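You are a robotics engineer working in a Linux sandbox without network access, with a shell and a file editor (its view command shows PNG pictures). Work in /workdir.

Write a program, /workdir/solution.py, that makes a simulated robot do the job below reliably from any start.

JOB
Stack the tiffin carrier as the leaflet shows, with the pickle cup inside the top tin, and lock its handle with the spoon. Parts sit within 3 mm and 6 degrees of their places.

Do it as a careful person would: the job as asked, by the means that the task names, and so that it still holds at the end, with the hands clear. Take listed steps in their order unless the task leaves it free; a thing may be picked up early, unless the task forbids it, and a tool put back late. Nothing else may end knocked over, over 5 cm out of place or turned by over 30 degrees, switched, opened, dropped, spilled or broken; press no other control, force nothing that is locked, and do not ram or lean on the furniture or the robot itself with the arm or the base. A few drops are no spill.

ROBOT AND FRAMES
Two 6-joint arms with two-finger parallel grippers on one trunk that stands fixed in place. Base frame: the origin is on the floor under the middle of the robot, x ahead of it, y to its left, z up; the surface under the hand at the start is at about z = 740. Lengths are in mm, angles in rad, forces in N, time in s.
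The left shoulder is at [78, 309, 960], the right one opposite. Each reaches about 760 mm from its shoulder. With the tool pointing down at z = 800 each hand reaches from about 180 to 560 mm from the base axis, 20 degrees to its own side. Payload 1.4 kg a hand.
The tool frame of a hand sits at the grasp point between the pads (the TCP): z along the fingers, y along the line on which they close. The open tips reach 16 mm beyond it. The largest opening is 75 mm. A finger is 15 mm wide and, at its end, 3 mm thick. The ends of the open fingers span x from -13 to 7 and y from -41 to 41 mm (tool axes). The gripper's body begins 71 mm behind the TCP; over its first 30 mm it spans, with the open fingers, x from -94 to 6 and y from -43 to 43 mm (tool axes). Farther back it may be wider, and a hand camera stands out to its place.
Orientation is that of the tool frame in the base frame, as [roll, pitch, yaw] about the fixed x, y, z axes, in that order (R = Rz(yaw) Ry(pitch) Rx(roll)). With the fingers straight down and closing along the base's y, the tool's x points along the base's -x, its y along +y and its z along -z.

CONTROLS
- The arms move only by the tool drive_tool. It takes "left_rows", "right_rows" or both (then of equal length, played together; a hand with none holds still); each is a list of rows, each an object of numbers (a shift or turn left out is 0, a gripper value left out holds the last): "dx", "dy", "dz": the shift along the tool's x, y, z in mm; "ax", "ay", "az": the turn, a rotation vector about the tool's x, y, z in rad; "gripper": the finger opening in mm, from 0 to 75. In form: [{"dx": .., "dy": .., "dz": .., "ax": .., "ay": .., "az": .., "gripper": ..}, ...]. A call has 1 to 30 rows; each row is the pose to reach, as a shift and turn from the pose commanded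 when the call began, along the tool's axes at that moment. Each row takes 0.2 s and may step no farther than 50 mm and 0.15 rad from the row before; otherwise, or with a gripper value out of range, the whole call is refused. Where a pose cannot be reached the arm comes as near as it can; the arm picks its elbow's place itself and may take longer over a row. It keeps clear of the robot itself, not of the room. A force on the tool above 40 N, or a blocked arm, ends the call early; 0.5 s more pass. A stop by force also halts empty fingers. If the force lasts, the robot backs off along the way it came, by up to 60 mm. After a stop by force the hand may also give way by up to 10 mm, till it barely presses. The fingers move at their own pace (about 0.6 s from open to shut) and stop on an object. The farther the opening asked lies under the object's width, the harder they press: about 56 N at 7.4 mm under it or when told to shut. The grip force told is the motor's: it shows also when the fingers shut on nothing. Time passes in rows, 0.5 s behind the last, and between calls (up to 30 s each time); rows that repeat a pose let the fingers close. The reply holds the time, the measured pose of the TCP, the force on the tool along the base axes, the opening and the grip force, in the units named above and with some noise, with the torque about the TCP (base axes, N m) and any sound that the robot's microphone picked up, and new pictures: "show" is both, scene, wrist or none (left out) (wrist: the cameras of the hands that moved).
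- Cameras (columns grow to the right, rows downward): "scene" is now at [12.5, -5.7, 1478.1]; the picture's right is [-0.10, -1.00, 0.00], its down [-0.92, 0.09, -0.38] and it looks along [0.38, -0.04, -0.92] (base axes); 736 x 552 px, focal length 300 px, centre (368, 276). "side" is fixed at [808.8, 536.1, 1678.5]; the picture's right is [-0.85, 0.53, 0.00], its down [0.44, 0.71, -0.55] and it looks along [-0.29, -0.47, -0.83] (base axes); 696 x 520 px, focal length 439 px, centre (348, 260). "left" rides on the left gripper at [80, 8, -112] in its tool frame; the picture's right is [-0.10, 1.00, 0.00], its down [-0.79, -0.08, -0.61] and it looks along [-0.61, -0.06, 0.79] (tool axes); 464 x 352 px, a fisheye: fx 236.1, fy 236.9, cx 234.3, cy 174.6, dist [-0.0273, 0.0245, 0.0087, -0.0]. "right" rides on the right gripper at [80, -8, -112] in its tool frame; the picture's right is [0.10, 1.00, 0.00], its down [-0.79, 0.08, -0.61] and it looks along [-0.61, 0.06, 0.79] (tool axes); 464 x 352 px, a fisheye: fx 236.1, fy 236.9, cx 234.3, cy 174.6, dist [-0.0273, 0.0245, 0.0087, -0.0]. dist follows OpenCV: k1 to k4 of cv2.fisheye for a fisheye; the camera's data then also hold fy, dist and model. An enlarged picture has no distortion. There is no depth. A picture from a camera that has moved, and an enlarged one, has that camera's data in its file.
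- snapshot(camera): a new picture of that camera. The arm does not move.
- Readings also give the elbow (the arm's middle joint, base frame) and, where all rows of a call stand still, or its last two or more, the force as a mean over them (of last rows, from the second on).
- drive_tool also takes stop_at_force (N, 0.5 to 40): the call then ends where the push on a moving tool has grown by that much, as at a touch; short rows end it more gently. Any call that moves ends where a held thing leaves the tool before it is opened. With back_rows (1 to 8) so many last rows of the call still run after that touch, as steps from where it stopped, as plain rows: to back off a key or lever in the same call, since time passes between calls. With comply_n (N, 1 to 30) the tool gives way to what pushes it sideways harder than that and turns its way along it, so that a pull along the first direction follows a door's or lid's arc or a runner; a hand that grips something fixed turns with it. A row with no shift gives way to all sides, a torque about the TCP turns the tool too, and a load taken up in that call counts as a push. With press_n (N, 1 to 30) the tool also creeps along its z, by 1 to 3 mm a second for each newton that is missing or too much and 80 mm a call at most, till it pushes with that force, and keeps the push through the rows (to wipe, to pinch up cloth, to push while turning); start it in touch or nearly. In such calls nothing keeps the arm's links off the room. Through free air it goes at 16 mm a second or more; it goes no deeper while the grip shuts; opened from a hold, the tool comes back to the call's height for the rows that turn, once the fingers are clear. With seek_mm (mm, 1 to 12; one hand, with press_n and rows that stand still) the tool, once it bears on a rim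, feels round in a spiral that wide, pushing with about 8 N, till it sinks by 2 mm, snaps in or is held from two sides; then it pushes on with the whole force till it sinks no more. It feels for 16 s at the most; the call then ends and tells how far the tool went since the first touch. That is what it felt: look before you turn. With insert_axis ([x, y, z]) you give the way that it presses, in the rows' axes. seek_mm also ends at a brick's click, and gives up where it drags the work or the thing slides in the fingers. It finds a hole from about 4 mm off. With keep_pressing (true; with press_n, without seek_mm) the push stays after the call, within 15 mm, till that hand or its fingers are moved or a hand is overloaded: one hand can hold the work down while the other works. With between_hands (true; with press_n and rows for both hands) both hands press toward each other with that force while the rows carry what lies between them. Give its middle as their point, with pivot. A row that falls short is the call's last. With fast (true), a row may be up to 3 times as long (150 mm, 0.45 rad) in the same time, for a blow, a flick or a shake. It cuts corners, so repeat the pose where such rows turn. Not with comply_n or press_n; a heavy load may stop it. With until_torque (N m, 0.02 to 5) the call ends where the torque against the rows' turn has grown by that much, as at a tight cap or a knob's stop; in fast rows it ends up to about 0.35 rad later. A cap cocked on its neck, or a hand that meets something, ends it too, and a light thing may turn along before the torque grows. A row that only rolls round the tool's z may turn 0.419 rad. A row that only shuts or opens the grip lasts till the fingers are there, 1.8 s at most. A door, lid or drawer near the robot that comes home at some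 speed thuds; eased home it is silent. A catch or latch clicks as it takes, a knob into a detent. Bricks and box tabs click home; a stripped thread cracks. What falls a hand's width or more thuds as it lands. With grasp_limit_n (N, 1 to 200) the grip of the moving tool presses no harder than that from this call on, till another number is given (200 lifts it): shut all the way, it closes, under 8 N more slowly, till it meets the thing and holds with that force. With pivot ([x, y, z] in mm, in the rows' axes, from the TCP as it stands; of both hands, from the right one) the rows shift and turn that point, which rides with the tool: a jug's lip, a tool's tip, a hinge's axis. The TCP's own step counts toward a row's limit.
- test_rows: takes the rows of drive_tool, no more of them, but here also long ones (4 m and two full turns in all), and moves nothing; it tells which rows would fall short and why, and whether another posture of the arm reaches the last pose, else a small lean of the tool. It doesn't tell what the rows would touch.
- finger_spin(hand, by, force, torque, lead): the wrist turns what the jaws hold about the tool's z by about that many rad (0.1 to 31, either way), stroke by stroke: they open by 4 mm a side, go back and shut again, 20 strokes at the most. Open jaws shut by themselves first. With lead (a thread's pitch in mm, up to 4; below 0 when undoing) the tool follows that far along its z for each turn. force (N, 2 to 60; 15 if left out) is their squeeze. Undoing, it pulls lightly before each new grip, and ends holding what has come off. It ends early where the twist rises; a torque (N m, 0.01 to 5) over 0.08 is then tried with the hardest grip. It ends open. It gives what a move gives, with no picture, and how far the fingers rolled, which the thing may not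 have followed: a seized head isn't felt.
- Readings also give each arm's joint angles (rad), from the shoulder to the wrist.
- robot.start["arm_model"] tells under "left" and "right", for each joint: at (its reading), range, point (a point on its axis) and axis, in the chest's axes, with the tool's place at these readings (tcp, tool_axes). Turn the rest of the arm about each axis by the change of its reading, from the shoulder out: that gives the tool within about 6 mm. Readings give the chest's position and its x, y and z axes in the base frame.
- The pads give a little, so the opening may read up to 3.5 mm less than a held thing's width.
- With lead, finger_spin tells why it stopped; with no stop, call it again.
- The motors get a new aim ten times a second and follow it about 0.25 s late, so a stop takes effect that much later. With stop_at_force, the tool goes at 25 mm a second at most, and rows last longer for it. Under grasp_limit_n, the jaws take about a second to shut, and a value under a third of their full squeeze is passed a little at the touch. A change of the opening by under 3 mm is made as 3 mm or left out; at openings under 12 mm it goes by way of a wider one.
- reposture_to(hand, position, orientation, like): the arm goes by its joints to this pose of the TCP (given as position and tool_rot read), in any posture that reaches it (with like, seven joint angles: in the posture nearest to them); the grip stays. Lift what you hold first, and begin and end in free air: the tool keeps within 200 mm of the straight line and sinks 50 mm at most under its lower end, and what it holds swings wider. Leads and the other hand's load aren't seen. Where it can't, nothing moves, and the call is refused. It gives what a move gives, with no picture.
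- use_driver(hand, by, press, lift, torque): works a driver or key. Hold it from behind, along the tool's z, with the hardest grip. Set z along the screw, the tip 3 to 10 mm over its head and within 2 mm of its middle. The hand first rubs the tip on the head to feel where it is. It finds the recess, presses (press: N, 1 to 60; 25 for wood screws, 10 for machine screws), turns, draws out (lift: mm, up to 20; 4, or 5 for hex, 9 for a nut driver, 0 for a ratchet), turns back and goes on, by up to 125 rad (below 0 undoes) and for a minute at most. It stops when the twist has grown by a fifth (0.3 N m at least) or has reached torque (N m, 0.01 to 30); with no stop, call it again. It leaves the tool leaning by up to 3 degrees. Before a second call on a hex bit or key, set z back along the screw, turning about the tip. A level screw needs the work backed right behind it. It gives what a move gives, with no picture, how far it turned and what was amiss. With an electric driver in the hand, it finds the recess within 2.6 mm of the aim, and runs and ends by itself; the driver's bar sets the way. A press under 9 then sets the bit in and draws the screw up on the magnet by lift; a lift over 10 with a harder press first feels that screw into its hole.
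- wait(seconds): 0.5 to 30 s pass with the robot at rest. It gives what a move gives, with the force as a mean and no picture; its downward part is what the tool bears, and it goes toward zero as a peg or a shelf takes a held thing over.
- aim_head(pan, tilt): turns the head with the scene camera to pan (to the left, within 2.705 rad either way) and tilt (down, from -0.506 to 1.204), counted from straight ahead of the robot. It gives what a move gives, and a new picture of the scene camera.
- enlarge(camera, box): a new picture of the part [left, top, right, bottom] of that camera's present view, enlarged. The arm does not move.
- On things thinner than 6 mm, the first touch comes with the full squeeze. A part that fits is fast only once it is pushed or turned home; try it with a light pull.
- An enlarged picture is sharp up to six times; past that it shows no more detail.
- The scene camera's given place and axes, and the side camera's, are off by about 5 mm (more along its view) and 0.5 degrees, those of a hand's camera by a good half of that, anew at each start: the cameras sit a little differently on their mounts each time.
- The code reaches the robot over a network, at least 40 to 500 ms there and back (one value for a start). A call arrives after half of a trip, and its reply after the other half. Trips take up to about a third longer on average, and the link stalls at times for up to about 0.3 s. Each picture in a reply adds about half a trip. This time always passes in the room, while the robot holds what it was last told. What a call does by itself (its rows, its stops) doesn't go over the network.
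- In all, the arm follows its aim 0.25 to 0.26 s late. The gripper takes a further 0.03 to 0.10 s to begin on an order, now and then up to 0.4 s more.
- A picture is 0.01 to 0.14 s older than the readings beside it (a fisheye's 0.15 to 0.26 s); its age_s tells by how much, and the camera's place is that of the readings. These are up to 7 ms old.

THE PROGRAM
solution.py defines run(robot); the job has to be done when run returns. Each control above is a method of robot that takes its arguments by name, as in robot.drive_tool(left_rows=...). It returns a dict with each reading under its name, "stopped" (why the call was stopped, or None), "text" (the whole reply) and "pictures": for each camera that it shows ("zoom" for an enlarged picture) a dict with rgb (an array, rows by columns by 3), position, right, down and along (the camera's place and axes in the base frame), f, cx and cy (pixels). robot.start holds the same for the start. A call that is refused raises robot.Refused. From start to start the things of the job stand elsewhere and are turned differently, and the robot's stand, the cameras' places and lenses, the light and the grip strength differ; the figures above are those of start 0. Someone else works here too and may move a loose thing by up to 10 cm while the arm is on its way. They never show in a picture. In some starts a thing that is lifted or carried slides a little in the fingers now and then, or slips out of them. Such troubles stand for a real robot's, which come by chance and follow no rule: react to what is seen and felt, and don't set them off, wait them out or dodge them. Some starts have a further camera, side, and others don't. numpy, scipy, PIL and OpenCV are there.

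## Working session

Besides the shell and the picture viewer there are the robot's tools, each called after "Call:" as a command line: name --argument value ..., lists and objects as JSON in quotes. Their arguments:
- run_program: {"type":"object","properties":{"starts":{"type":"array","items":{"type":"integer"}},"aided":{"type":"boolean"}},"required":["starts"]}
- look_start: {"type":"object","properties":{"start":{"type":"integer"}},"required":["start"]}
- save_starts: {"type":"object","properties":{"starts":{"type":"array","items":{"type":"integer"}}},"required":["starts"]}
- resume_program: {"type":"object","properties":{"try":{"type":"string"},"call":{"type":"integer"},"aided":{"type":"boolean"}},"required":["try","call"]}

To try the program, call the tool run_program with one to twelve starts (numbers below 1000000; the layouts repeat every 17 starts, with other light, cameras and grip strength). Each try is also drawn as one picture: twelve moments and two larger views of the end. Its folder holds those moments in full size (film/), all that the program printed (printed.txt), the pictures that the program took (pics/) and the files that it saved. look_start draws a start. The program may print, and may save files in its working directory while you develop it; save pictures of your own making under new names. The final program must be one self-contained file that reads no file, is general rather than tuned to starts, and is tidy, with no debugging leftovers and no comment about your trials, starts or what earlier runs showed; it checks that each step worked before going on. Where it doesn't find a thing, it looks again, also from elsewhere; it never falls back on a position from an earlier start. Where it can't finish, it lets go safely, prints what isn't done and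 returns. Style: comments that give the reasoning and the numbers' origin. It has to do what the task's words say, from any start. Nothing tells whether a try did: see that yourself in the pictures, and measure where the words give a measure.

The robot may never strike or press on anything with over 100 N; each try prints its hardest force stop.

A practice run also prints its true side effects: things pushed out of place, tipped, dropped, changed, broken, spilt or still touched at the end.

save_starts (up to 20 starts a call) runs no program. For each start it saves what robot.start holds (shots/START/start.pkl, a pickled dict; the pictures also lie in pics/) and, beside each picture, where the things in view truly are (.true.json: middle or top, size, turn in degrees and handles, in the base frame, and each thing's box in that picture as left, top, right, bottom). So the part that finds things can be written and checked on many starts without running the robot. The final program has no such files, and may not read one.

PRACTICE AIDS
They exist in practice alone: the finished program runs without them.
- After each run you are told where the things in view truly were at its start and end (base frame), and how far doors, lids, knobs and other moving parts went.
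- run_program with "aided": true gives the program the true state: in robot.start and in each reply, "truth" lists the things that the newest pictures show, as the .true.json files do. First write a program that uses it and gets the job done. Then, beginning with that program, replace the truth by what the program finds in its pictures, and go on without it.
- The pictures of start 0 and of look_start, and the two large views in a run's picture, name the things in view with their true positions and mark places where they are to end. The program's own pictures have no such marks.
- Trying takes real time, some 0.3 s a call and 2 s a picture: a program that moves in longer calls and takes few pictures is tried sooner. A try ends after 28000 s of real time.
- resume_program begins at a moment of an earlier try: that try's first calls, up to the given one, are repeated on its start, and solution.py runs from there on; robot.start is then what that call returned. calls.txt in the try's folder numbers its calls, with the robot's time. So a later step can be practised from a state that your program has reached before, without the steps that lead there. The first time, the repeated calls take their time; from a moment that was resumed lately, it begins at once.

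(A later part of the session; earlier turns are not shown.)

```bash
cd /workdir; cat src/60_job.py
```

```text
# --------------------------------------------------------------------- job

# Ways to a goal are lists of stops: a shift from it, in its axes laid level, and the mm allowed.
ON_TO_TABLE = [(48 * Z, np.inf), (14 * Z, 2.5)]

# Held by its shank, the spoon goes in till the fingers near the handle, 49 mm short of home.
# Its tip comes over the handle's end 102 mm before that, and to the first post 91 mm before.
THREADED = pose((49, 0, 1.2), ON_REST[:3, :3])  # from its seat, in the middle of the window
THREADING = [(149 * X + 6 * Z, np.inf), (110 * X + 2 * Z, 1.0), (95 * X, 0.7), (84 * X, 1.3),
             (65 * X, 1.8), (33 * X, 2.5), (0 * X, 2.5)]
# In the frame's axes, where the left hand looks on meanwhile: so that it hides nothing from the
# head, and sees the shank against the table, from 50 degrees further round.
WITNESS = pose((-62, 43, 318), tool_axes(-20 * DEG, 36 * DEG, 40 * DEG))
# With its bowl level the spoon stands on an edge of its shank, and would roll 15 degrees to a
# flat. So it is left just short of level, leaning on the windows' sides.
LEANING = rot(2.7 * DEG * X)
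CUP_SQUEEZE = 20  # N; the thin cup would give under the full grip


def way_down(kind, z):
    """The way to a seat at height z in the frame."""
    clear = POST_TOP - z  # how high the part must be held to pass over the posts
    if kind == "lid":
        # It passes the posts by under 2 mm, so it comes in between them from the far side,
        # where its round edge finds the gap. Its plug is 18 mm deep, and tight for the last 8.
        return [(62 * Y + 48 * Z, np.inf), (26 * Y + 26 * Z, 2.0), (23 * Z, 1.0), (12 * Z, 2.5)]
    if kind == "tin":  # its foot passes the posts' tips, then its lugs, 29 mm up, take them
        stops = [(clear + 28, np.inf), (clear + 6, 0.9), (clear - 18, 1.5),
                 *[(h, 2.0) for h in np.arange(clear - 55, 25, -50)], (9, 1.5)]
    elif kind == "cup":  # no seat centres it, so it is steered till it stands
        stops = [(clear + 12, np.inf), (50, 2.0), (22, 1.5), (5, 1.2), (-1.5, 0.7)]
    else:
        stops = [(clear + 28, np.inf), (clear + 5, 0.8), (clear - 8, 1.8), (6, 1.8)]
    return [(height * Z, slack) for height, slack in stops]


def in_base_axes(stops, goal):
    return [(rot(Z * yaw_of(goal)) @ shift, slack) for shift, slack in stops]


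class Move:
    """One way to bring a part to a goal, and what it costs; its stops are in the base axes."""

    def __init__(self, cost=np.inf, part=None, hand=None, grasp=None, goal=None):
        self.cost, self.part, self.hand, self.grasp, self.goal = cost, part, hand, grasp, goal
        self.stops, self.stacking = ON_TO_TABLE, False

    @property
    def lift(self):
        """How far the part is first raised; one that sits badly goes back to its first stop."""
        if self.stacking and self.part.distance(self.goal) < 40:
            return Z * (self.stops[0][0][2] + self.goal[2, 3] - self.part.place[2, 3])
        # The heavy frame sags.
        return Z * (48 if self.part.kind == "frame" else 32) + self.part.out_from_plate

    def has_route(self, solids):
        tool = self.grasp.tool
        return route(self.hand, shifted(self.part.place @ tool, self.lift),
                     shifted(self.goal @ tool, self.stops[0][0]),
                     laden_balls(self.grasp.width, self.part.kind, inv(tool)), solids) is not None


def cheapest(moves):
    return min(moves, key=lambda move: move.cost, default=Move())


class Job:
    def __init__(self, robot):
        self.rig = Rig(robot)
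        self.arms = self.rig.arms
        self.bench = Bench(self.rig)
        self.site = None
        self.repeats = 0  # of the last touch on this part: pressing a lid, levelling the spoon
        self.tried = []  # the grasps used on this layer; a retry rather takes another

    # Planning

    def arrivals(self, kind, goal, solids, stops):
        """For each hand and family of grasps: (cost, grasp) for setting a part down at goal."""
        entry = np.array([shift for shift, _ in stops])
        watched = shifted(goal, entry[1])
        # The share of its edges that the gripper may well hide from the head camera.
        bearable = {"lid": 0.55, "cup": 1.0}.get(kind, 0.4)

        def further_cost(hand, grasp):
            tool = watched @ grasp.tool
            bodies = [apply(tool, body) for body in gripper_bodies(grasp.width)]
            drawn = Drawn(kind, watched, self.bench.plan.view, bodies + link_bodies(hand, tool))
            hidden = (1 - len(drawn.pixels) / drawn.total) / bearable
            return grasp.cost + hidden**4 if hidden < 1.25 else np.inf

        return {(hand, family): found for hand in self.arms for family, found
                in best_by_family(hand, kind, goal, solids, entry, further_cost).items()}

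    def direct_moves(self, part, goal, arrivals, solids):
        """The moves to goal in a single grasp, best first."""
        moves = []
        for hand in self.arms:
            for family, (cost, grasp) in best_by_family(hand, part.kind, part.place, solids).items():
                if (hand, family) in arrivals:
                    more, twin = arrivals[hand, family]
                    more += 1.5 * self.tried.count((part.kind, hand, family))
                    moves.append(Move(cost + more, part, hand, grasp,
                                      goal @ twin.tool @ inv(grasp.tool)))
        return sorted(moves, key=lambda move: move.cost)

    def move_aside(self, part, site, onward):
        """The best move to a free spot; onward(place) is the cost of going on from there."""
        bench = self.bench
        solids = bench.solids(part)
        hands = [hand for hand in self.arms if best_by_family(hand, part.kind, part.place, solids)]

        def awkwardness(spot):  # an arm is most at ease about 330 mm ahead of its foot
            return min((norm(spot - ARM_FOOT[hand] * [1, 0.8, 0] - [330, 0, TABLE])
                        for hand in hands), default=0)

        spots, best = [], Move()
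        for spot in sorted(bench.free_spots(part, site), key=awkwardness):
            if len(spots) >= 8 or best.cost < 4 + 2 * len(spots):
                break
            if all(norm(spot - other) > 60 for other in spots):
                spots.append(spot)
                for yaw in [0] if part.kind in ROUND else np.arange(-180, 0, 30) * DEG:
                    goal = level(spot, yaw) @ (OFF_REST if part.kind == "spoon" else np.eye(4))
                    arrivals = self.arrivals(part.kind, goal, solids, ON_TO_TABLE)
                    move = cheapest(self.direct_moves(part, goal, arrivals, solids))
                    if move.cost < best.cost:
                        move.cost += onward(goal)
                    if move.cost < best.cost and move.has_route(solids):
                        best = move
        return best

    def move_toward(self, part, goal, stops):
        """The move to goal, or to a spot where the part can be taken anew if that is easier."""
        solids, stacking = self.bench.solids(part), stops is not ON_TO_TABLE
        stops = in_base_axes(stops, goal)
        arrivals = self.arrivals(part.kind, goal, solids, stops)
        direct = Move()
        for move in self.direct_moves(part, goal, arrivals, solids)[:12]:
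            move.stops, move.stacking = stops, stacking
            if move.has_route(solids):
                direct = move
                break
        if direct.cost < 10:
            return direct
        detour = self.move_aside(part, goal, lambda place: 3 + cheapest(self.direct_moves(
            Part(part.kind, place), goal, arrivals, solids)).cost)
        return cheapest([direct, detour])

    def blockers(self, site):
        """Loose parts so near the site that the frame, or later the hand, would lack room."""
        room = {"tin": 150, "lid": 140, "cup": 125, "handle": 165, "spoon": 0}
        return [part for part in self.bench.loose if part.distance(site) < room[part.kind]]

    def choose_site(self):
        """Where to stack: in reach of both hands, with the posts square to the head's sight.

        The camera judges depth worst, and that way the posts' tapered tips forgive the most.
        """
        bench = self.bench
        spoons = bench.parts_of("spoon")
        fixed = bench.fixtures + [solid for spoon in spoons
                                  for solid in part_solids("spoon", spoon.place)]

        def cost(site):
            x, y, _ = foot = site[:3, 3]
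            low = min(solid.distance(foot + Z * 15) for solid in fixed)
            high = min(solid.distance(foot + Z * 200) for solid in bench.fixtures)
            reach = np.hypot(x - 60, abs(y) + 300)  # of the farther arm
            return ((max(reach - 410, 0) / 22) ** 2 + (max(350 - x, 0) / 20) ** 2
                    + (max(110 - low, 0) / 27) ** 4 + (max(200 - high, 0) / 15) ** 2
                    + 2.5 * len(self.blockers(site)))

        def spoon_cost(site, spoon):
            """Of fetching it from between the robot's plate and the stack, with room to spare."""
            site = shifted(site, -12 * X)
            solids = [plate_moved(10)] + [solid for kind, z in [("frame", 0), *LAYERS]
                                          for solid in part_solids(kind, shifted(site, Z * z))]
            goal = site @ SPOON_SEAT @ THREADED
            arrivals = self.arrivals("spoon", goal, solids, in_base_axes(THREADING, goal))
            return min(cheapest(self.direct_moves(spoon, goal, arrivals, solids)).cost, 40)

        best, least = None, np.inf
        for site in sorted((bench.facing_head(np.array([x, y, TABLE]))
                            for x in range(320, 500, 10) for y in range(-140, 141, 10)), key=cost):
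            if cost(site) < least - 2:  # no way with the spoon costs less than that
                total = cost(site) + sum(spoon_cost(site, spoon) for spoon in spoons)
                if total < least:
                    best, least = site, total
        return best

    # Looking

    def edge_on(self, arm, part):
        """Whether a strong lean has brought the hand's camera down to the plane of the rim."""
        sight = self.rig.camera(arm.hand)[:3, 3] - apply(part.place, Z[None] * HEIGHT["tin"])[0]
        return part.kind == "tin" and unit(sight) @ part.place[:3, 2] < np.sin(8 * DEG)

    def sight_part(self, arm, part, span):
        """Learns from the hand's camera where the tool truly is against a standing part."""
        if self.edge_on(arm, part):
            return
        hiding = arm.bodies(fingers_only=True)
        if arm.load:
            hiding.append(Part(arm.load.kind, arm.tool @ arm.load.in_hand).body)
        view = self.rig.enlarged(arm.hand, part.body, span / 2 + 4)
        model, spread, turn = self.bench.model(part, close=True), FREE, 8 * DEG
        # From right above, these show their turn less well than they did at the first look.
        if span < 20 and model in ("frame", "spoon"):
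            spread, turn = spreads(10, 6, 0.5, 0.5), 0
        elif span < 20 and model in ("handle", "spoon on table"):
            spread, turn = spreads(10, 6, 2, 3), 3 * DEG
        fit = locate(model, part.place, view, span, spread, turn, self.bench.hiders(part), hiding)
        if not (fit.good and arm.seen_at(part.place @ inv(fit.place) @ arm.tool)):
            raise Setback(f"the {part.kind} isn't where it was")

    def sight_load(self, arm):
        """Learns from the hand's camera how the load sits in the fingers."""
        load = arm.load
        if arm.opening < load.grasp.width / 2:
            raise Setback(f"the {load.kind} has slipped out")
        part = Part(load.kind, arm.tool @ load.in_hand)
        # The cup's rim shows well only against the table, so it is taken to sit as it was gripped.
        if part.kind != "cup" and not self.edge_on(arm, part):
            view = self.rig.enlarged(arm.hand, part.body, 10)
            fit = locate(part.kind, part.place, view, 14, turn=14 * DEG,
                         bodies=arm.bodies(fingers_only=True))
            if fit.good and (fit.share > 0.7 or apart(fit.place, part.place) < 8):
                load.in_hand = inv(arm.tool) @ fit.place

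    def watch(self, arm, arrived, stacking):
        """Learns where the load truly is, and the frame if stacking.

        On arrival the tool may be some centimetres off; after that it strays but little.
        """
        load, bench = arm.load, self.bench
        span, spread = (32, spreads(20, 6, 4, 5)) if arrived else (10, spreads(10, 2.5, 1.5, 3))
        # The head camera judges the height and tilt of small parts poorly. Past the cup and the
        # handle, the hand's own camera sees the stack; the spoon has the other hand as a witness.
        by_hand = stacking and load.kind in ("cup", "handle")
        witnessed = stacking and load.kind == "spoon"
        if arrived or by_hand:
            self.sight_load(arm)
        if by_hand:
            self.sight_part(arm, bench.stack[-1], span)
            if load.kind == "cup":
                return
            spread = spreads(10, 0.8, 0.4, 5)
        part = Part(load.kind, arm.tool @ load.in_hand)
        points = np.vstack([part.body, bench.frame.body]) if stacking else part.body
        view = self.rig.enlarged("scene", points, span)
        riders = [apply(inv(part.place), body) for body in arm.bodies()]
        # With a post behind the hand, a search for the frame's turn would go astray.
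        fit = locate(bench.model(part), part.place, view, span, spread,
                     0 if part.kind == "frame" else 9 * DEG, riders + bench.hiders(part))
        sure = fit.good
        if witnessed and fit.share > 0.5:  # two views make up for how little each shows
            fit = self.witness(fit.place, view, riders, arrived)
            sure = fit.share > 0.5
        if not (sure and arm.seen_at(fit.place @ inv(load.in_hand))):
            if arrived:
                raise Setback(f"the {load.kind} isn't seen in the hand")
            self.watch(arm, True, stacking)  # it may have slid in the fingers
        elif stacking:
            hands = [body for each in self.arms.values() for body in each.bodies()]
            fit = locate("frame", bench.frame.place, view, 8, spreads(4, 0.01, 0.001, 0.6), 0,
                         bench.hiders(bench.frame), hands + [Part(load.kind, fit.place).body])
            if fit.share > 0.6 and fit.seen > 0.15:
                bench.frame.place = fit.place
            elif arrived and fit.share < 0.4:
                raise Setback("the frame isn't where it was")

    def post_witness(self):
        """Brings the left hand's camera to the stack, and learns its pose from the handle."""
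        arm, bench = self.arms["left"], self.bench
        arm.travel(bench.frame.place @ WITNESS, bench.solids(), 75)
        self.sight_part(arm, bench.stack[-1], 40)
        arm.glide(bench.frame.place @ WITNESS)
        self.sight_part(arm, bench.stack[-1], 12)

    def witness(self, place, head_view, riders, unsure):
< truncated lines 284-343 >
...   for index, (shift, slack) in enumerate(stops):
            stop = inv(stood) @ shifted(goal, shift)
            for _ in range(6):
                arm.glide(frame.place @ stop @ inv(load.in_hand), 7, slack * (1 - 0.35 * spoon), way)
                self.watch(arm, False, stacking)
                miss = apart(arm.tool @ load.in_hand @ lead, frame.place @ stop @ lead, way)
                # Once it is lined up, a wide miss means that it is caught, and mustn't be forced.
                caught = index > 0 and miss > 5.5 or frame.distance(stood) > 9
                if miss < 1.3 * slack or caught:
                    break
            if miss > 3 * slack or caught:
                raise Setback(f"the {load.kind} doesn't line up with its place")
        return frame.place @ inv(stood) @ goal

    def carry(self, move):
        """Takes the part to its goal and lets it go there."""
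        kind, stacking = move.part.kind, move.stacking
        arm = self.close_on(move, CUP_SQUEEZE if kind == "cup" else 200)
        lifted = shifted(arm.tool, move.lift)
        if move.lift[0]:  # first out of its rest's notches
            arm.glide(shifted(arm.tool, 11 * Z))
        arm.glide(lifted)
        self.sight_load(arm)
        outside = shifted(move.goal, move.stops[0][0]) @ inv(arm.load.in_hand)
        arm.travel(outside, self.bench.solids(move.part))
        if kind == "spoon" and stacking:
            self.thread(arm, move, outside)
            return
        self.watch(arm, True, stacking)
        goal = self.guide(arm, move.goal, move.stops[1:], stacking)
        if move.stops[-1][0][2] > 0:  # the soft arm aims a little too low, so that it surely stands
            arm.glide(shifted(goal, -2.5 * Z) @ inv(arm.load.in_hand), stride=4)
        if stacking and kind == "lid":
            self.press_lid(arm)
        self.let_go(arm, outside)
        if not stacking:
            move.part.place = move.goal
            if kind != "frame":
                self.bench.loose.append(move.part)

    def thread(self, arm, move, outside):
        """Puts the spoon through the first window, and tips it till it all but hangs there."""
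        self.post_witness()
        self.watch(arm, True, False)
        # By the head alone, the tip may be some millimetres nearer to the handle than it seems.
        before = move.stops[1][0] + 6 * move.goal[:3, 0]
        arm.glide(shifted(move.goal, before) @ inv(arm.load.in_hand))
        arm.way_out = arm.reading_for(outside)
        self.watch(arm, True, True)
        self.guide(arm, move.goal, move.stops[1:], True)
        window = self.bench.frame.place @ pose((POST_X, 0, SILL + WINDOW / 2))
        arm.load.origin = arm.way_out = None
        arm.glide(window @ pose(0 * Z, rot(12 * DEG * Y)) @ inv(window) @ arm.tool, 7)
        self.let_go(arm)

    def centre_cup(self, cup):
        """Shifts the cup to the middle of its tin, just off the floor."""
        goal, solids = matched("cup", self.bench.seat(), cup.place), self.bench.solids()

        def further_cost(hand, grasp):
            return grasp.cost + strain(hand, (goal @ grasp.tool @ grasp.way_in)[None],
                                       gripper_balls(grasp.opening), solids)[0]

        move = cheapest(
            Move(cost + 1.5 * self.tried.count(("cup", hand, family)), cup, hand, grasp, goal)
            for hand in self.arms for family, (cost, grasp)
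            in best_by_family(hand, "cup", cup.place, solids, None, further_cost).items())
        if move.part is None:
            raise Setback("the fingers have no room round the cup")
        arm = self.close_on(move, CUP_SQUEEZE)
        arm.glide(shifted(arm.tool, 6 * Z))
        self.guide(arm, goal, way_down("cup", 0)[-2:], True)
        self.let_go(arm, shifted(arm.tool, 80 * Z))

    def press_lid(self, arm):
        """A lid takes up to 25 N; the joints' friction may add to that, so a retry is harder."""
        self.repeats += 1
        arm.load.origin = None  # pulling it out now would lift the tin with it
        arm.press_down(27 if self.repeats == 1 else 35)

    def let_go(self, arm, away=None):
        grasp, arm.load = arm.load.grasp, None
        arm.grip(grasp.opening)
        arm.glide(shifted(arm.tool @ grasp.way_in[1], 8 * Z), 15)
        if away is not None and away[2, 3] > arm.tool[2, 3]:
            arm.glide(away, 20)

    # The steps

    def prepare(self):
        for arm in self.arms.values():
            sure = arm.measure_mount()
            self.park(arm)
            if not sure:
                arm.measure_mount()
        self.bench.first_survey()
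        for kind in ("spoon", "handle", "cup"):  # they bear on the site
            self.search(kind)
        self.site = self.choose_site()

    def set_out_frame(self):
        """One move toward having the frame stand on the site; tells if it already does."""
        site, frame = self.site, self.bench.frame
        shift, turn = offset(site, frame.place)
        if norm(shift) < 20 and norm(turn) < 12 * DEG:
            return True
        moves = [self.move_aside(part, site, lambda place: 0) for part in self.blockers(site)]
        move = cheapest(moves or [self.move_toward(frame, site, ON_TO_TABLE)])
        if move.part is None:
            raise Setback("no way to move the frame into reach")
        self.carry(move)
        return False

    def search(self, kind):
        """The loose parts of a kind. The hands look for any that the head can't see."""
        bench = self.bench
        bench.find_loose()
        for hand, y in (("right", -40), ("left", 190), ("right", -300), ("left", 450)):
            if not bench.parts_of(kind):
                arm = self.arms[hand]
                arm.travel(pose((255, y, 985), tool_axes(0, -10 * DEG)), bench.solids(), 75)
                # The readings leave the camera some degrees off; a known part tells by how much.
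                known = [part for part in bench.loose + (bench.stack[-1:] or [bench.frame])
                         if part.kind != "cup"]
                for part in sorted(known, key=lambda part: part.distance(arm.tool))[:3]:
                    with contextlib.suppress(Setback):
                        self.sight_part(arm, part, 36)
                        break
                bench.find_under(hand, kind)
                self.park(arm)
        return bench.parts_of(kind)

    def add_layer(self, tried):
        """One move toward having the next layer seated; tells if it already is."""
        bench = self.bench
        kind, z = LAYERS[len(bench.layers)]
        top = bench.next_layer() if tried else None
        if top and bench.accept(top):
            self.repeats, self.tried = 0, []
            return True
        if top and kind == "cup":
            self.centre_cup(top)
            return False
        if tried and not top and bench.cup_has_slid():
            return False
        parts = [top] if top else self.search(kind)
        if not top and not bench.layers and not self.set_out_frame():
            return False
        seat, stops = bench.seat(), way_down(kind, z)
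        move = cheapest(self.move_toward(part, seat, stops) for part in parts)
        if move.part is None:
            raise Setback(f"no {kind} is in view and in reach")
        if top and kind == "lid" and top.place[2, 3] < seat[2, 3] + 11 and tilt_of(top.place) < 5 * DEG:
            arm = self.close_on(move)  # it is in the tin, but not home
            self.press_lid(arm)
            self.let_go(arm, shifted(arm.tool, seat[:3, :3] @ stops[0][0]))
        else:
            self.carry(move)
        return False

    def lock(self, tried):
        """One move toward having the spoon through both posts; tells if it already is."""
        bench = self.bench
        spoon, seat = tried and bench.spoon_in_posts(), bench.spoon_seat()
        if not spoon:
            bench.loose = []  # its place is taken anew, against the stack that now stands by it
            move = cheapest(self.move_toward(spoon, seat @ THREADED, THREADING)
                            for spoon in self.search("spoon"))
            if move.part is None:
                raise Setback("the spoon isn't in view and in reach")
            self.carry(move)
            return False
        lie = inv(seat) @ spoon.place
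        move = cheapest(Move(cost, spoon, "right", grasp, seat) for cost, grasp in best_by_family(
            "right", "bowl", spoon.place, bench.solids(), None, own_cost).values())
        # The windows leave it 1.3 mm of play to each side, which counts toward the 3 mm allowed.
        if abs(lie[0, 3]) < 1.6 and abs(lie[1, 3]) < 2.2 and norm(lie[1:3, 0]) < 2.5 * DEG:
            if abs(roll_of(lie)) < 4.4 * DEG:
                return True
            self.repeats += 1
            if self.repeats > 7 or move.part is None:
                print("The handle is locked, but the spoon's bowl isn't level.")
                return True
        if move.part:
            self.slide_home(move)
        elif lie[0, 3] > 25:
            self.roll_spoon(spoon)
        else:
            raise Setback("the spoon's bowl isn't in reach")
        return False

    def roll_spoon(self, spoon):
        """Takes the hanging spoon by its neck, and rolls it toward where its bowl can be pinched."""
        wrong = roll_of(spoon.place) - roll_of(THREADED)
        turn = np.clip(-wrong, -35 * DEG, 35 * DEG)
        grasp = Grasp("spoon", "neck", 42 * X, 9, np.pi, 20 * DEG, 0, wrong + turn / 2, (4.5, 22))
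        move = Move(0, spoon, "right", grasp, spoon.place @ pose(0 * X, rot(turn * X)))
        arm = self.close_on(move)
        arm.load.origin = None
        arm.glide(move.goal @ inv(arm.load.in_hand))
        self.let_go(arm)

    def slide_home(self, move):
        """Steers the spoon into the second post, pinching its bowl so lightly that it pivots."""
        arm, seat = self.close_on(move, 8), self.bench.spoon_seat
        arm.load.origin = None
        post = POST_X - SPOON_SEAT[0, 3]

        def lying():
            return inv(seat()) @ arm.tool @ arm.load.in_hand

        # Laid level, it no longer tips the handle, and shows to the left hand under the arch.
        arm.glide(seat() @ pose(lying()[0, 3] * X, LEANING) @ inv(arm.load.in_hand), 7)
        self.post_witness()
        self.watch(arm, True, True)
        rolled = rot(roll_of(lying()) * X)  # kept as it is: between the fingers it shows poorly
        # It rides on the first sill like a lever. Once it lies level, that sill's height is
        # known; then its tip is aimed at the second window, which it meets 23 mm short of home.
        sill, home = 0.0, -1.3  # the opening fingers draw it back by that much
        for stops in ([(47, 2.2)], [(29, 0.8), (16, 1.6), (home, 1.6)]):
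            goal = (seat() @ pose((post, 0, sill), rot(Y * (1 - sill) / (2 * POST_X)))
                    @ pose(-post * X, rolled))
            self.guide(arm, goal, [(short * goal[:3, 0], slack) for short, slack in stops
                                   if short < lying()[0, 3] + 9], True)
            here = lying()
            sill = np.clip(here[2, 3] + here[2, 0] * (post - here[0, 3]), -1.5, 1.5)
        for _ in range(3):
            short = lying()[0, 3] - home
            if abs(short) < 0.7:
                break
            arm.glide(shifted(arm.tool, -short * seat()[:3, 0]), slack=0.5, loose=0 * Z)
            self.watch(arm, False, True)
        # The shank meets the windows' sides when the bowl is 2.1 mm off the middle.
        across = apply(lying(), BOWL * X[None])[0, 1]
        arm.glide(shifted(arm.tool, -(3.5 + across) * seat()[:3, 1]), 2)
        self.let_go(arm)

    def recover(self):
        """Sets down whatever is held where it came from, and frees the hands."""
        arms = sorted(self.arms.values(), key=lambda arm: bool(arm.load))
        for arm in arms:
            load = arm.load
            if load and (load.origin is None or arm.opening < load.grasp.width / 2):
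                arm.load = None
                arm.grip(load.grasp.opening)
            arm.back_out()
            safe = TABLE + POST_TOP + (55 if arm.load else 25)
            if arm.tool[2, 3] < safe or not arm.aim_is_sure:
                near = bool(self.bench.frame) and self.bench.frame.distance(arm.tool) < 130
                arm.rise_to(max(safe * near, arm.tool[2, 3] + (15 if near else 45)))
            if arm.load:
                self.park(arms[0])
                tool = load.origin @ inv(load.in_hand)
                frame = self.bench.frame if load.kind == "frame" else None
                lift = Z * 45 + Part(load.kind, load.origin).out_from_plate
                arm.travel(shifted(tool, lift), self.bench.solids(frame))
                arm.shift, arm.skew = offset(load.origin_reading, load.origin @ load.grasp.tool)
                arm.glide(shifted(tool, Z * (30 if frame else 12)), slack=1.0)
                arm.follow([arm.reading_for(shifted(tool, -Z * 2))], 5, stop_at_force=15)
                self.let_go(arm)
                arm.rise_to(arm.tool[2, 3] + 30)

    def achieve(self, step):
        """Repeats a step, with a new look before each move, till it finds itself done."""
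        setbacks, upset = 0, False
        for tries in range(20):
            try:
                if upset:
                    self.recover()
                    upset = False
                if tries:
                    for arm in self.arms.values():
                        self.park(arm)
                    self.bench.find_frame()
                if step(tries > 0):
                    return
            except (Setback, self.rig.robot.Refused) as setback:
                setbacks, upset = setbacks + 1, True
                if setbacks == 7:
                    raise
                print("Trying again:", setback)
        raise Setback("too many tries")

    def finish(self):
        while len(self.bench.layers) < len(LAYERS):
            self.achieve(self.add_layer)
        self.achieve(self.lock)

    def give_up(self):
        """Frees and parks the hands. What can't be put back is lowered till it stands."""
        troubles = (Setback, self.rig.robot.Refused)
        with contextlib.suppress(*troubles):
            self.recover()
        for arm in self.arms.values():
            with contextlib.suppress(*troubles):
                if arm.load:
                    down = shifted(arm.reading, Z * (TABLE - arm.tool[2, 3]))
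                    arm.follow(straight(arm.reading, down), 5, stop_at_force=12)
                    self.let_go(arm)
                self.park(arm)


def run(robot):
    job = None
    try:
        job = Job(robot)
        job.prepare()
        job.finish()
    except (Setback, robot.Refused) as setback:
        if job:
            job.give_up()
        left = [kind for kind, _ in LAYERS[len(job.bench.layers) if job else 0:]] + ["spoon"]
        print(f"Not done, as {setback}. Still to go on: {', '.join(left)}.")
```

```bash
cd /workdir; sed -n 283,346p src/60_job.py; cat src/40_arm.py
```

```text
    def witness(self, place, head_view, riders, unsure):
        """The spoon's pose by the head's view and the left hand's together."""
        spoon = Part("spoon", place)
        bodies = [apply(place, body) for body in riders + self.bench.hiders(spoon)]
        view = self.rig.enlarged("left", spoon.body, 25 if unsure else 12)
        fingers = self.arms["left"].bodies(fingers_only=True)
        sights = [("spoon", head_view, bodies), ("spoon shank", view, bodies + fingers)]
        return triangulate(place, sights, 16 if unsure else 6,
                           spreads(20, 10, 5, 5, roll=6 if unsure else 0.05))

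    # Handling

    def park(self, arm):
        """Takes the arm out of the head camera's sight, but not beyond the table's edge."""
        side = np.sign(ARM_FOOT[arm.hand][1])
        edge = abs(self.bench.table[3 if side > 0 else 2])
        swing = side * np.arcsin(np.clip((edge - 335) / 304, 0.2, 0.9))
        tool = pose(ARM_FOOT[arm.hand] + rot(Z * swing) @ (200, 0, 30), tool_axes(swing, 0))
        if apart(arm.tool, tool) > 25:
            arm.travel(tool, self.bench.solids())

    def close_on(self, move, squeeze=200):
        """Comes down on the part by the hand's camera, and grips it."""
        arm, part, grasp = self.arms[move.hand], move.part, move.grasp
        self.tried.append((part.kind, move.hand, grasp.family))
        first, over, around = part.place @ grasp.tool @ grasp.way_in
        arm.travel(first, self.bench.solids(), grasp.opening)
        self.bench.forget(part)  # whatever happens now, it will have to be looked for anew
        landmark = part.kind == "cup" and self.bench.tin_round(part) or part
        self.sight_part(arm, landmark, 36)
        for stop, slack in ((over, 2.0), (around, 1.2)):
            arm.way_out, reading = arm.reading, arm.reading_for(stop)
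            if apart(reading, off_plate(reading[None], arm.opening)[0]) > 3 * slack:
                raise Setback("the robot's plate is in the way")
            for _ in range(5):
                arm.glide(stop, slack=slack, loose=0 * Z)
                self.sight_part(arm, landmark, 10)
                if apart(arm.tool, stop) < 1.3 * slack:
                    break
            if apart(arm.tool, stop) > 3.5 * slack:
                raise Setback(f"the fingers don't get round the {part.kind}")
        arm.grip(0, grasp_limit_n=squeeze)
        if not grasp.width / 2 < arm.opening < grasp.width + 4:
            arm.grip(grasp.opening)
            raise Setback(f"the fingers missed the {part.kind}")
        arm.load, arm.way_out = Load(part.kind, grasp, part.place, arm.reading_for(around)), None
        # What the tool was off its mark stays, save along the line on which the fingers close.
        arm.load.in_hand = shifted(arm.load.in_hand, (inv(arm.tool) @ around)[:3, 3] * [1, 0, 1])
        return arm

    def guide(self, arm, goal, stops, stacking):
        """Brings the load through its stops, looking and correcting at each.

        Returns the goal, which goes with the frame if that is nudged on the way.
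        """
        load, frame = arm.load, self.bench.frame
        stood = frame.place
        # What counts is the end that goes in first, across the way that it goes.
        spoon = load.kind == "spoon"
        lead, way = pose(-100 * X * spoon), goal[:3, 0] if spoon else Z
        for index, (shift, slack) in enumerate(stops):
            stop = inv(stood) @ shifted(goal, shift)
            for _ in range(6):
                arm.glide(frame.place @ stop @ inv(load.in_hand), 7, slack * (1 - 0.35 * spoon), way)


# ------------------------------------------------------------------- robot


class Setback(Exception):
    """A step didn't go as planned; the job looks again and tries anew."""


class Load:
    """A part in a hand: its kind, its grasp, its pose in tool axes, and how to get rid of it."""

    def __init__(self, kind, grasp, origin, reading):
        self.kind, self.grasp = kind, grasp
        self.in_hand = inv(grasp.tool)
        self.origin = origin  # where it was taken; None once it had better stay where it is
        self.origin_reading = reading


class Arm:
    """One arm: turns poses into rows, and lands where it should in spite of joint friction.

    A pose has three forms: the aim that is commanded, the reading of the motors, and where
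    the tool truly is by the last picture.
    """

    # Friction makes each joint trail its aim by about this dead band, and move in small
    # jumps. Aims that swing through the band and die away centre the joints, to about 0.5 mm
    # at the tool. The elbow swings against the shoulder, so the tool itself barely stirs.
    DEAD_BAND = np.array([3.5, 9, 7, 4, 4, 4]) / 1000
    SWINGS = np.outer([2.6, -2.2, 1.85, -1.55, 1.3, -1.1, 0.9, -0.75, 0],
                      DEAD_BAND * [1, 1, -1, 1, 1, 1])
    STIFFNESS = np.array([80, 80, 80, 10, 10, 10]) * 1000.0  # N mm per rad, from force and give

    def __init__(self, rig, hand):
        self.rig, self.hand, self.load = rig, hand, None
        self.aim, self.aim_is_sure = self.reading, True
        self.sag = np.zeros(6)  # aim less reading, by joint, with the friction centred
        self.shift, self.skew = np.zeros(3), np.zeros(3)  # true pose less reading
        self.mount = inv(self.reading) @ camera_place(rig.lenses[hand])
        self.way_out = None  # the reading to back out to, while the tool can't simply be lifted

    @property
    def reading(self):
        reply = self.rig.reply
        return pose(reply[self.hand + "_position"],
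                    Rotation.from_euler("xyz", reply[self.hand + "_tool_rot"]).as_matrix())

    @property
    def tool(self):
        return pose(self.reading[:3, 3] + self.shift, rot(self.skew) @ self.reading[:3, :3])

    @property
    def opening(self):
        return self.rig.reply[self.hand + "_opening"]

    @property
    def force(self):
        return np.array(self.rig.reply[self.hand + "_wrist_force"])

    def seen_at(self, tool):
        """Takes this as the true pose, if the readings can be that far off; tells if so."""
        shift, skew = offset(self.reading, tool)
        credible = norm(shift[:2]) < 45 and abs(shift[2]) < 33 and norm(skew) < 14 * DEG
        if credible:
            self.shift, self.skew = shift, skew
        return credible

    def reading_for(self, tool, share=1.0):
        return pose(tool[:3, 3] - share * self.shift, rot(-share * self.skew) @ tool[:3, :3])

    def bodies(self, fingers_only=False):
        bodies = [apply(self.tool, body) for body in gripper_bodies(self.opening, fingers_only)]
        return bodies if fingers_only else bodies + link_bodies(self.hand, self.reading)

    def rows_for(self, aims):
        return [dict(zip(("dx", "dy", "dz", "ax", "ay", "az"),
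                         np.r_[step[:3, 3], rotvec(step[:3, :3])].tolist()))
                for step in inv(self.aim) @ aims]

    def play(self, aims, opening=None, **options):
        """Runs through aims, a row each; returns why it ended early, or None."""
        for first in range(0, len(aims), 30):
            batch = np.array(aims[first:first + 30])
            rows = self.rows_for(batch)
            if opening is not None:
                rows[0]["gripper"] = float(opening)
            reply = self.rig.robot.drive_tool(**{self.hand + "_rows": rows}, **options)
            start, self.aim, self.rig.reply = self.aim, batch[-1], reply
            if reply["stopped"] or "out of reach" in reply["text"]:
                self.aim, self.aim_is_sure = self.reading, False
                # A stop resets the aim; where the robot shuns itself, it stays where it got to.
                short = re.search(r"row (\d+): the arm would meet.*?short by ([\d.]+)", reply["text"])
                if short and not reply["stopped"]:
                    before, row = [start, *batch][int(short[1]) - 1:][:2]
                    length = max(norm(offset(before, row)[0]), float(short[2]), 0.1)
                    self.aim = between(row, before, float(short[2]) / length)
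                return reply["stopped"] or "out of reach"
        return None

    def aims_at(self, joints):
        return off_plate(tools_at(self.hand, np.clip(joints + self.sag, JOINT_LOW, JOINT_HIGH)),
                         self.opening)

    def follow(self, readings, stride, **options):
        """Moves so that the readings follow a chain; returns why it ended early, or None."""
        joints = joints_for(self.hand, np.array([self.reading, *readings]))
        # Each joint is led by its dead band, or the tool would swerve as they set off in turn.
        rates = np.diff(joints, axis=0) * len(readings)
        aims = self.aims_at(joints[1:] + 0.9 * self.DEAD_BAND * np.clip(rates / 0.004, -1, 1))
        rows = paced(np.array([self.aim, *aims]), stride)
        return self.play(rows + rows[-1:], **options)  # the last row lets it arrive

    def insist(self, stopped):
        if stopped:
            raise Setback(f"the {self.hand} arm was stopped: {stopped}")

    def glide(self, tool, stride=10, slack=np.inf, loose=Z):
        """A straight move of the true tool, then settling till it reads within slack."""
        goal = self.reading_for(tool)
        if apart(self.reading, goal) > 3 or slack == np.inf:
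            self.insist(self.follow(straight(self.reading, goal), stride))
        joints = joints_for(self.hand, goal)
        for _ in range(3):
            if apart(self.reading, goal, loose) < slack:
                break
            self.insist(self.play(self.aims_at(joints + self.SWINGS)))
            # The limit keeps the aim from creeping on and on where the tool bears on something.
            self.sag = np.clip(self.sag + 0.5 * (joints - joints_for(self.hand, self.reading)),
                               -0.022, 0.022)

    def press_down(self, force):
        """Bears down with this force, and lets up again.

        Each joint's aim is set ahead by as much as the force bends it, so nothing pushes sideways.
        """
        joints = joints_for(self.hand, self.reading)
        heights = tools_at(self.hand, joints + 1e-4 * np.eye(7, 6))[:, 2, 3]
        give = (heights[6] - heights[:6]) / 1e-4 / self.STIFFNESS
        eased, asked = self.aim, 0.0

        def ramp(to):
            levels = np.linspace(asked, to, int(abs(to - asked) / 2.5) + 2)[1:]
            return tools_at(self.hand,
                            joints_for(self.hand, eased) + np.outer([*levels, to, to, to], give))

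        for _ in range(4):
            missing = force - self.force[2]
            if missing < 1.5 or asked > 1.3 * force or self.play(ramp(asked + 0.8 * missing)):
                break
            asked += 0.8 * missing
        self.insist(self.play(paced(np.array([self.aim, eased]), 6) + [eased] * 2))

    def back_out(self):
        way_out, self.way_out = self.way_out, None
        if way_out is not None:
            self.insist(self.follow(straight(self.reading, way_out), 10))

    def rise_to(self, height):
        """Goes straight up. After a stop the aim is uncertain, so it is set anew in free air."""
        self.glide(shifted(self.tool, Z * max(height - self.tool[2, 3], 0)))
        if not self.aim_is_sure:
            aim, reply = self.aims_at(joints_for(self.hand, self.reading))[0], self.rig.reply
            self.rig.reply = self.rig.robot.reposture_to(
                hand=self.hand, position=aim[:3, 3].tolist(),
                orientation=Rotation.from_matrix(aim[:3, :3]).as_euler("xyz").tolist(),
                like=reply[self.hand + "_joint angles"])
            self.aim, self.aim_is_sure = aim, True

    def travel(self, tool, solids, opening=None):
        """A long move round the obstacles. The error seen at its start fades on the way."""
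        if opening and abs(opening - self.opening) > 3:
            self.grip(opening)  # the robot keeps clear of itself by the opening it sets out with
        width, load = self.opening, self.load
        balls = laden_balls(width, load.kind, load.in_hand) if load else gripper_balls(width)
        chain = route(self.hand, self.tool, tool, balls, solids)
        if chain is None:
            raise Setback(f"no free way for the {self.hand} arm")
        along = effort(chain)
        shares = np.clip(1 - along / max(along[-1], 400), 0, 1)
        readings = [self.reading_for(*pair) for pair in zip(chain, shares)]
        self.shift, self.skew = self.shift * shares[-1], self.skew * shares[-1]
        self.sag *= 0.5  # much of it belongs to the posture that is left behind
        self.insist(self.follow(readings, 25 if load else 40))

    def grip(self, opening, **options):
        self.play([self.aim] * 3, opening, **options)

    def measure_mount(self):
        """Finds where the hand's camera sits, by the open fingertips; tells if it did."""
        view = self.rig.enlarged(self.hand, apply(self.tool, corners((0, 0, -10), (5, 55, 26))), 6)
        fit = locate("fingers", self.tool, view, 14, spreads(10, 10, 0.2, 0.2), turn=0)
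        if fit.share > 0.6:
            self.mount = inv(fit.place) @ view.place
        return fit.share > 0.9


class Rig:
    """The robot: its arms, its last readings, and enlarged views from its cameras."""

    def __init__(self, robot):
        self.robot, self.reply = robot, robot.start
        self.lenses = {name: robot.snapshot(camera=name)["pictures"][name]
                       for name in ("scene", *ARM_FOOT)}
        self.gains = {name: white_balance(lens) for name, lens in self.lenses.items()}
        self.arms = {hand: Arm(self, hand) for hand in ARM_FOOT}
        self.head = camera_place(self.lenses["scene"])

    def overview(self):
        reply = self.robot.snapshot(camera="scene")
        return View(reply["pictures"]["scene"], self.head, self.gains["scene"])

    def camera(self, name):
        return self.head if name == "scene" else self.arms[name].tool @ self.arms[name].mount

    def enlarged(self, name, points, margin):
        """A view that holds the points with margin mm round them."""
        lens = self.lenses[name]
        local = apply(inv(self.camera(name)), points)
        local = (local[:, None] + margin * np.array([X, -X, Y, -Y])).reshape(-1, 3)
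        if name == "scene":
            offsets = local[:, :2] / local[:, 2:]
        else:  # the fisheye's radius grows with the angle, to within a percent
            offsets = unit(local[:, :2]) * np.arctan2(norm(local[:, :2]), local[:, 2])[:, None]
        pixels = offsets * lens["f"] + [lens["cx"], lens["cy"]]
        size = np.array(lens["rgb"].shape[1::-1])
        # Undone, the fisheye's outermost columns would swamp the rest of the picture.
        border = np.array([0 if name == "scene" else 30, 0])
        low = np.clip(pixels.min(axis=0), border, size - border - 40)
        high = np.clip(pixels.max(axis=0), low + 40, size - border)
        reply = self.robot.enlarge(camera=name, box=np.r_[low, high].tolist())
        return View(reply["pictures"]["zoom"], self.camera(name), self.gains[name])
```

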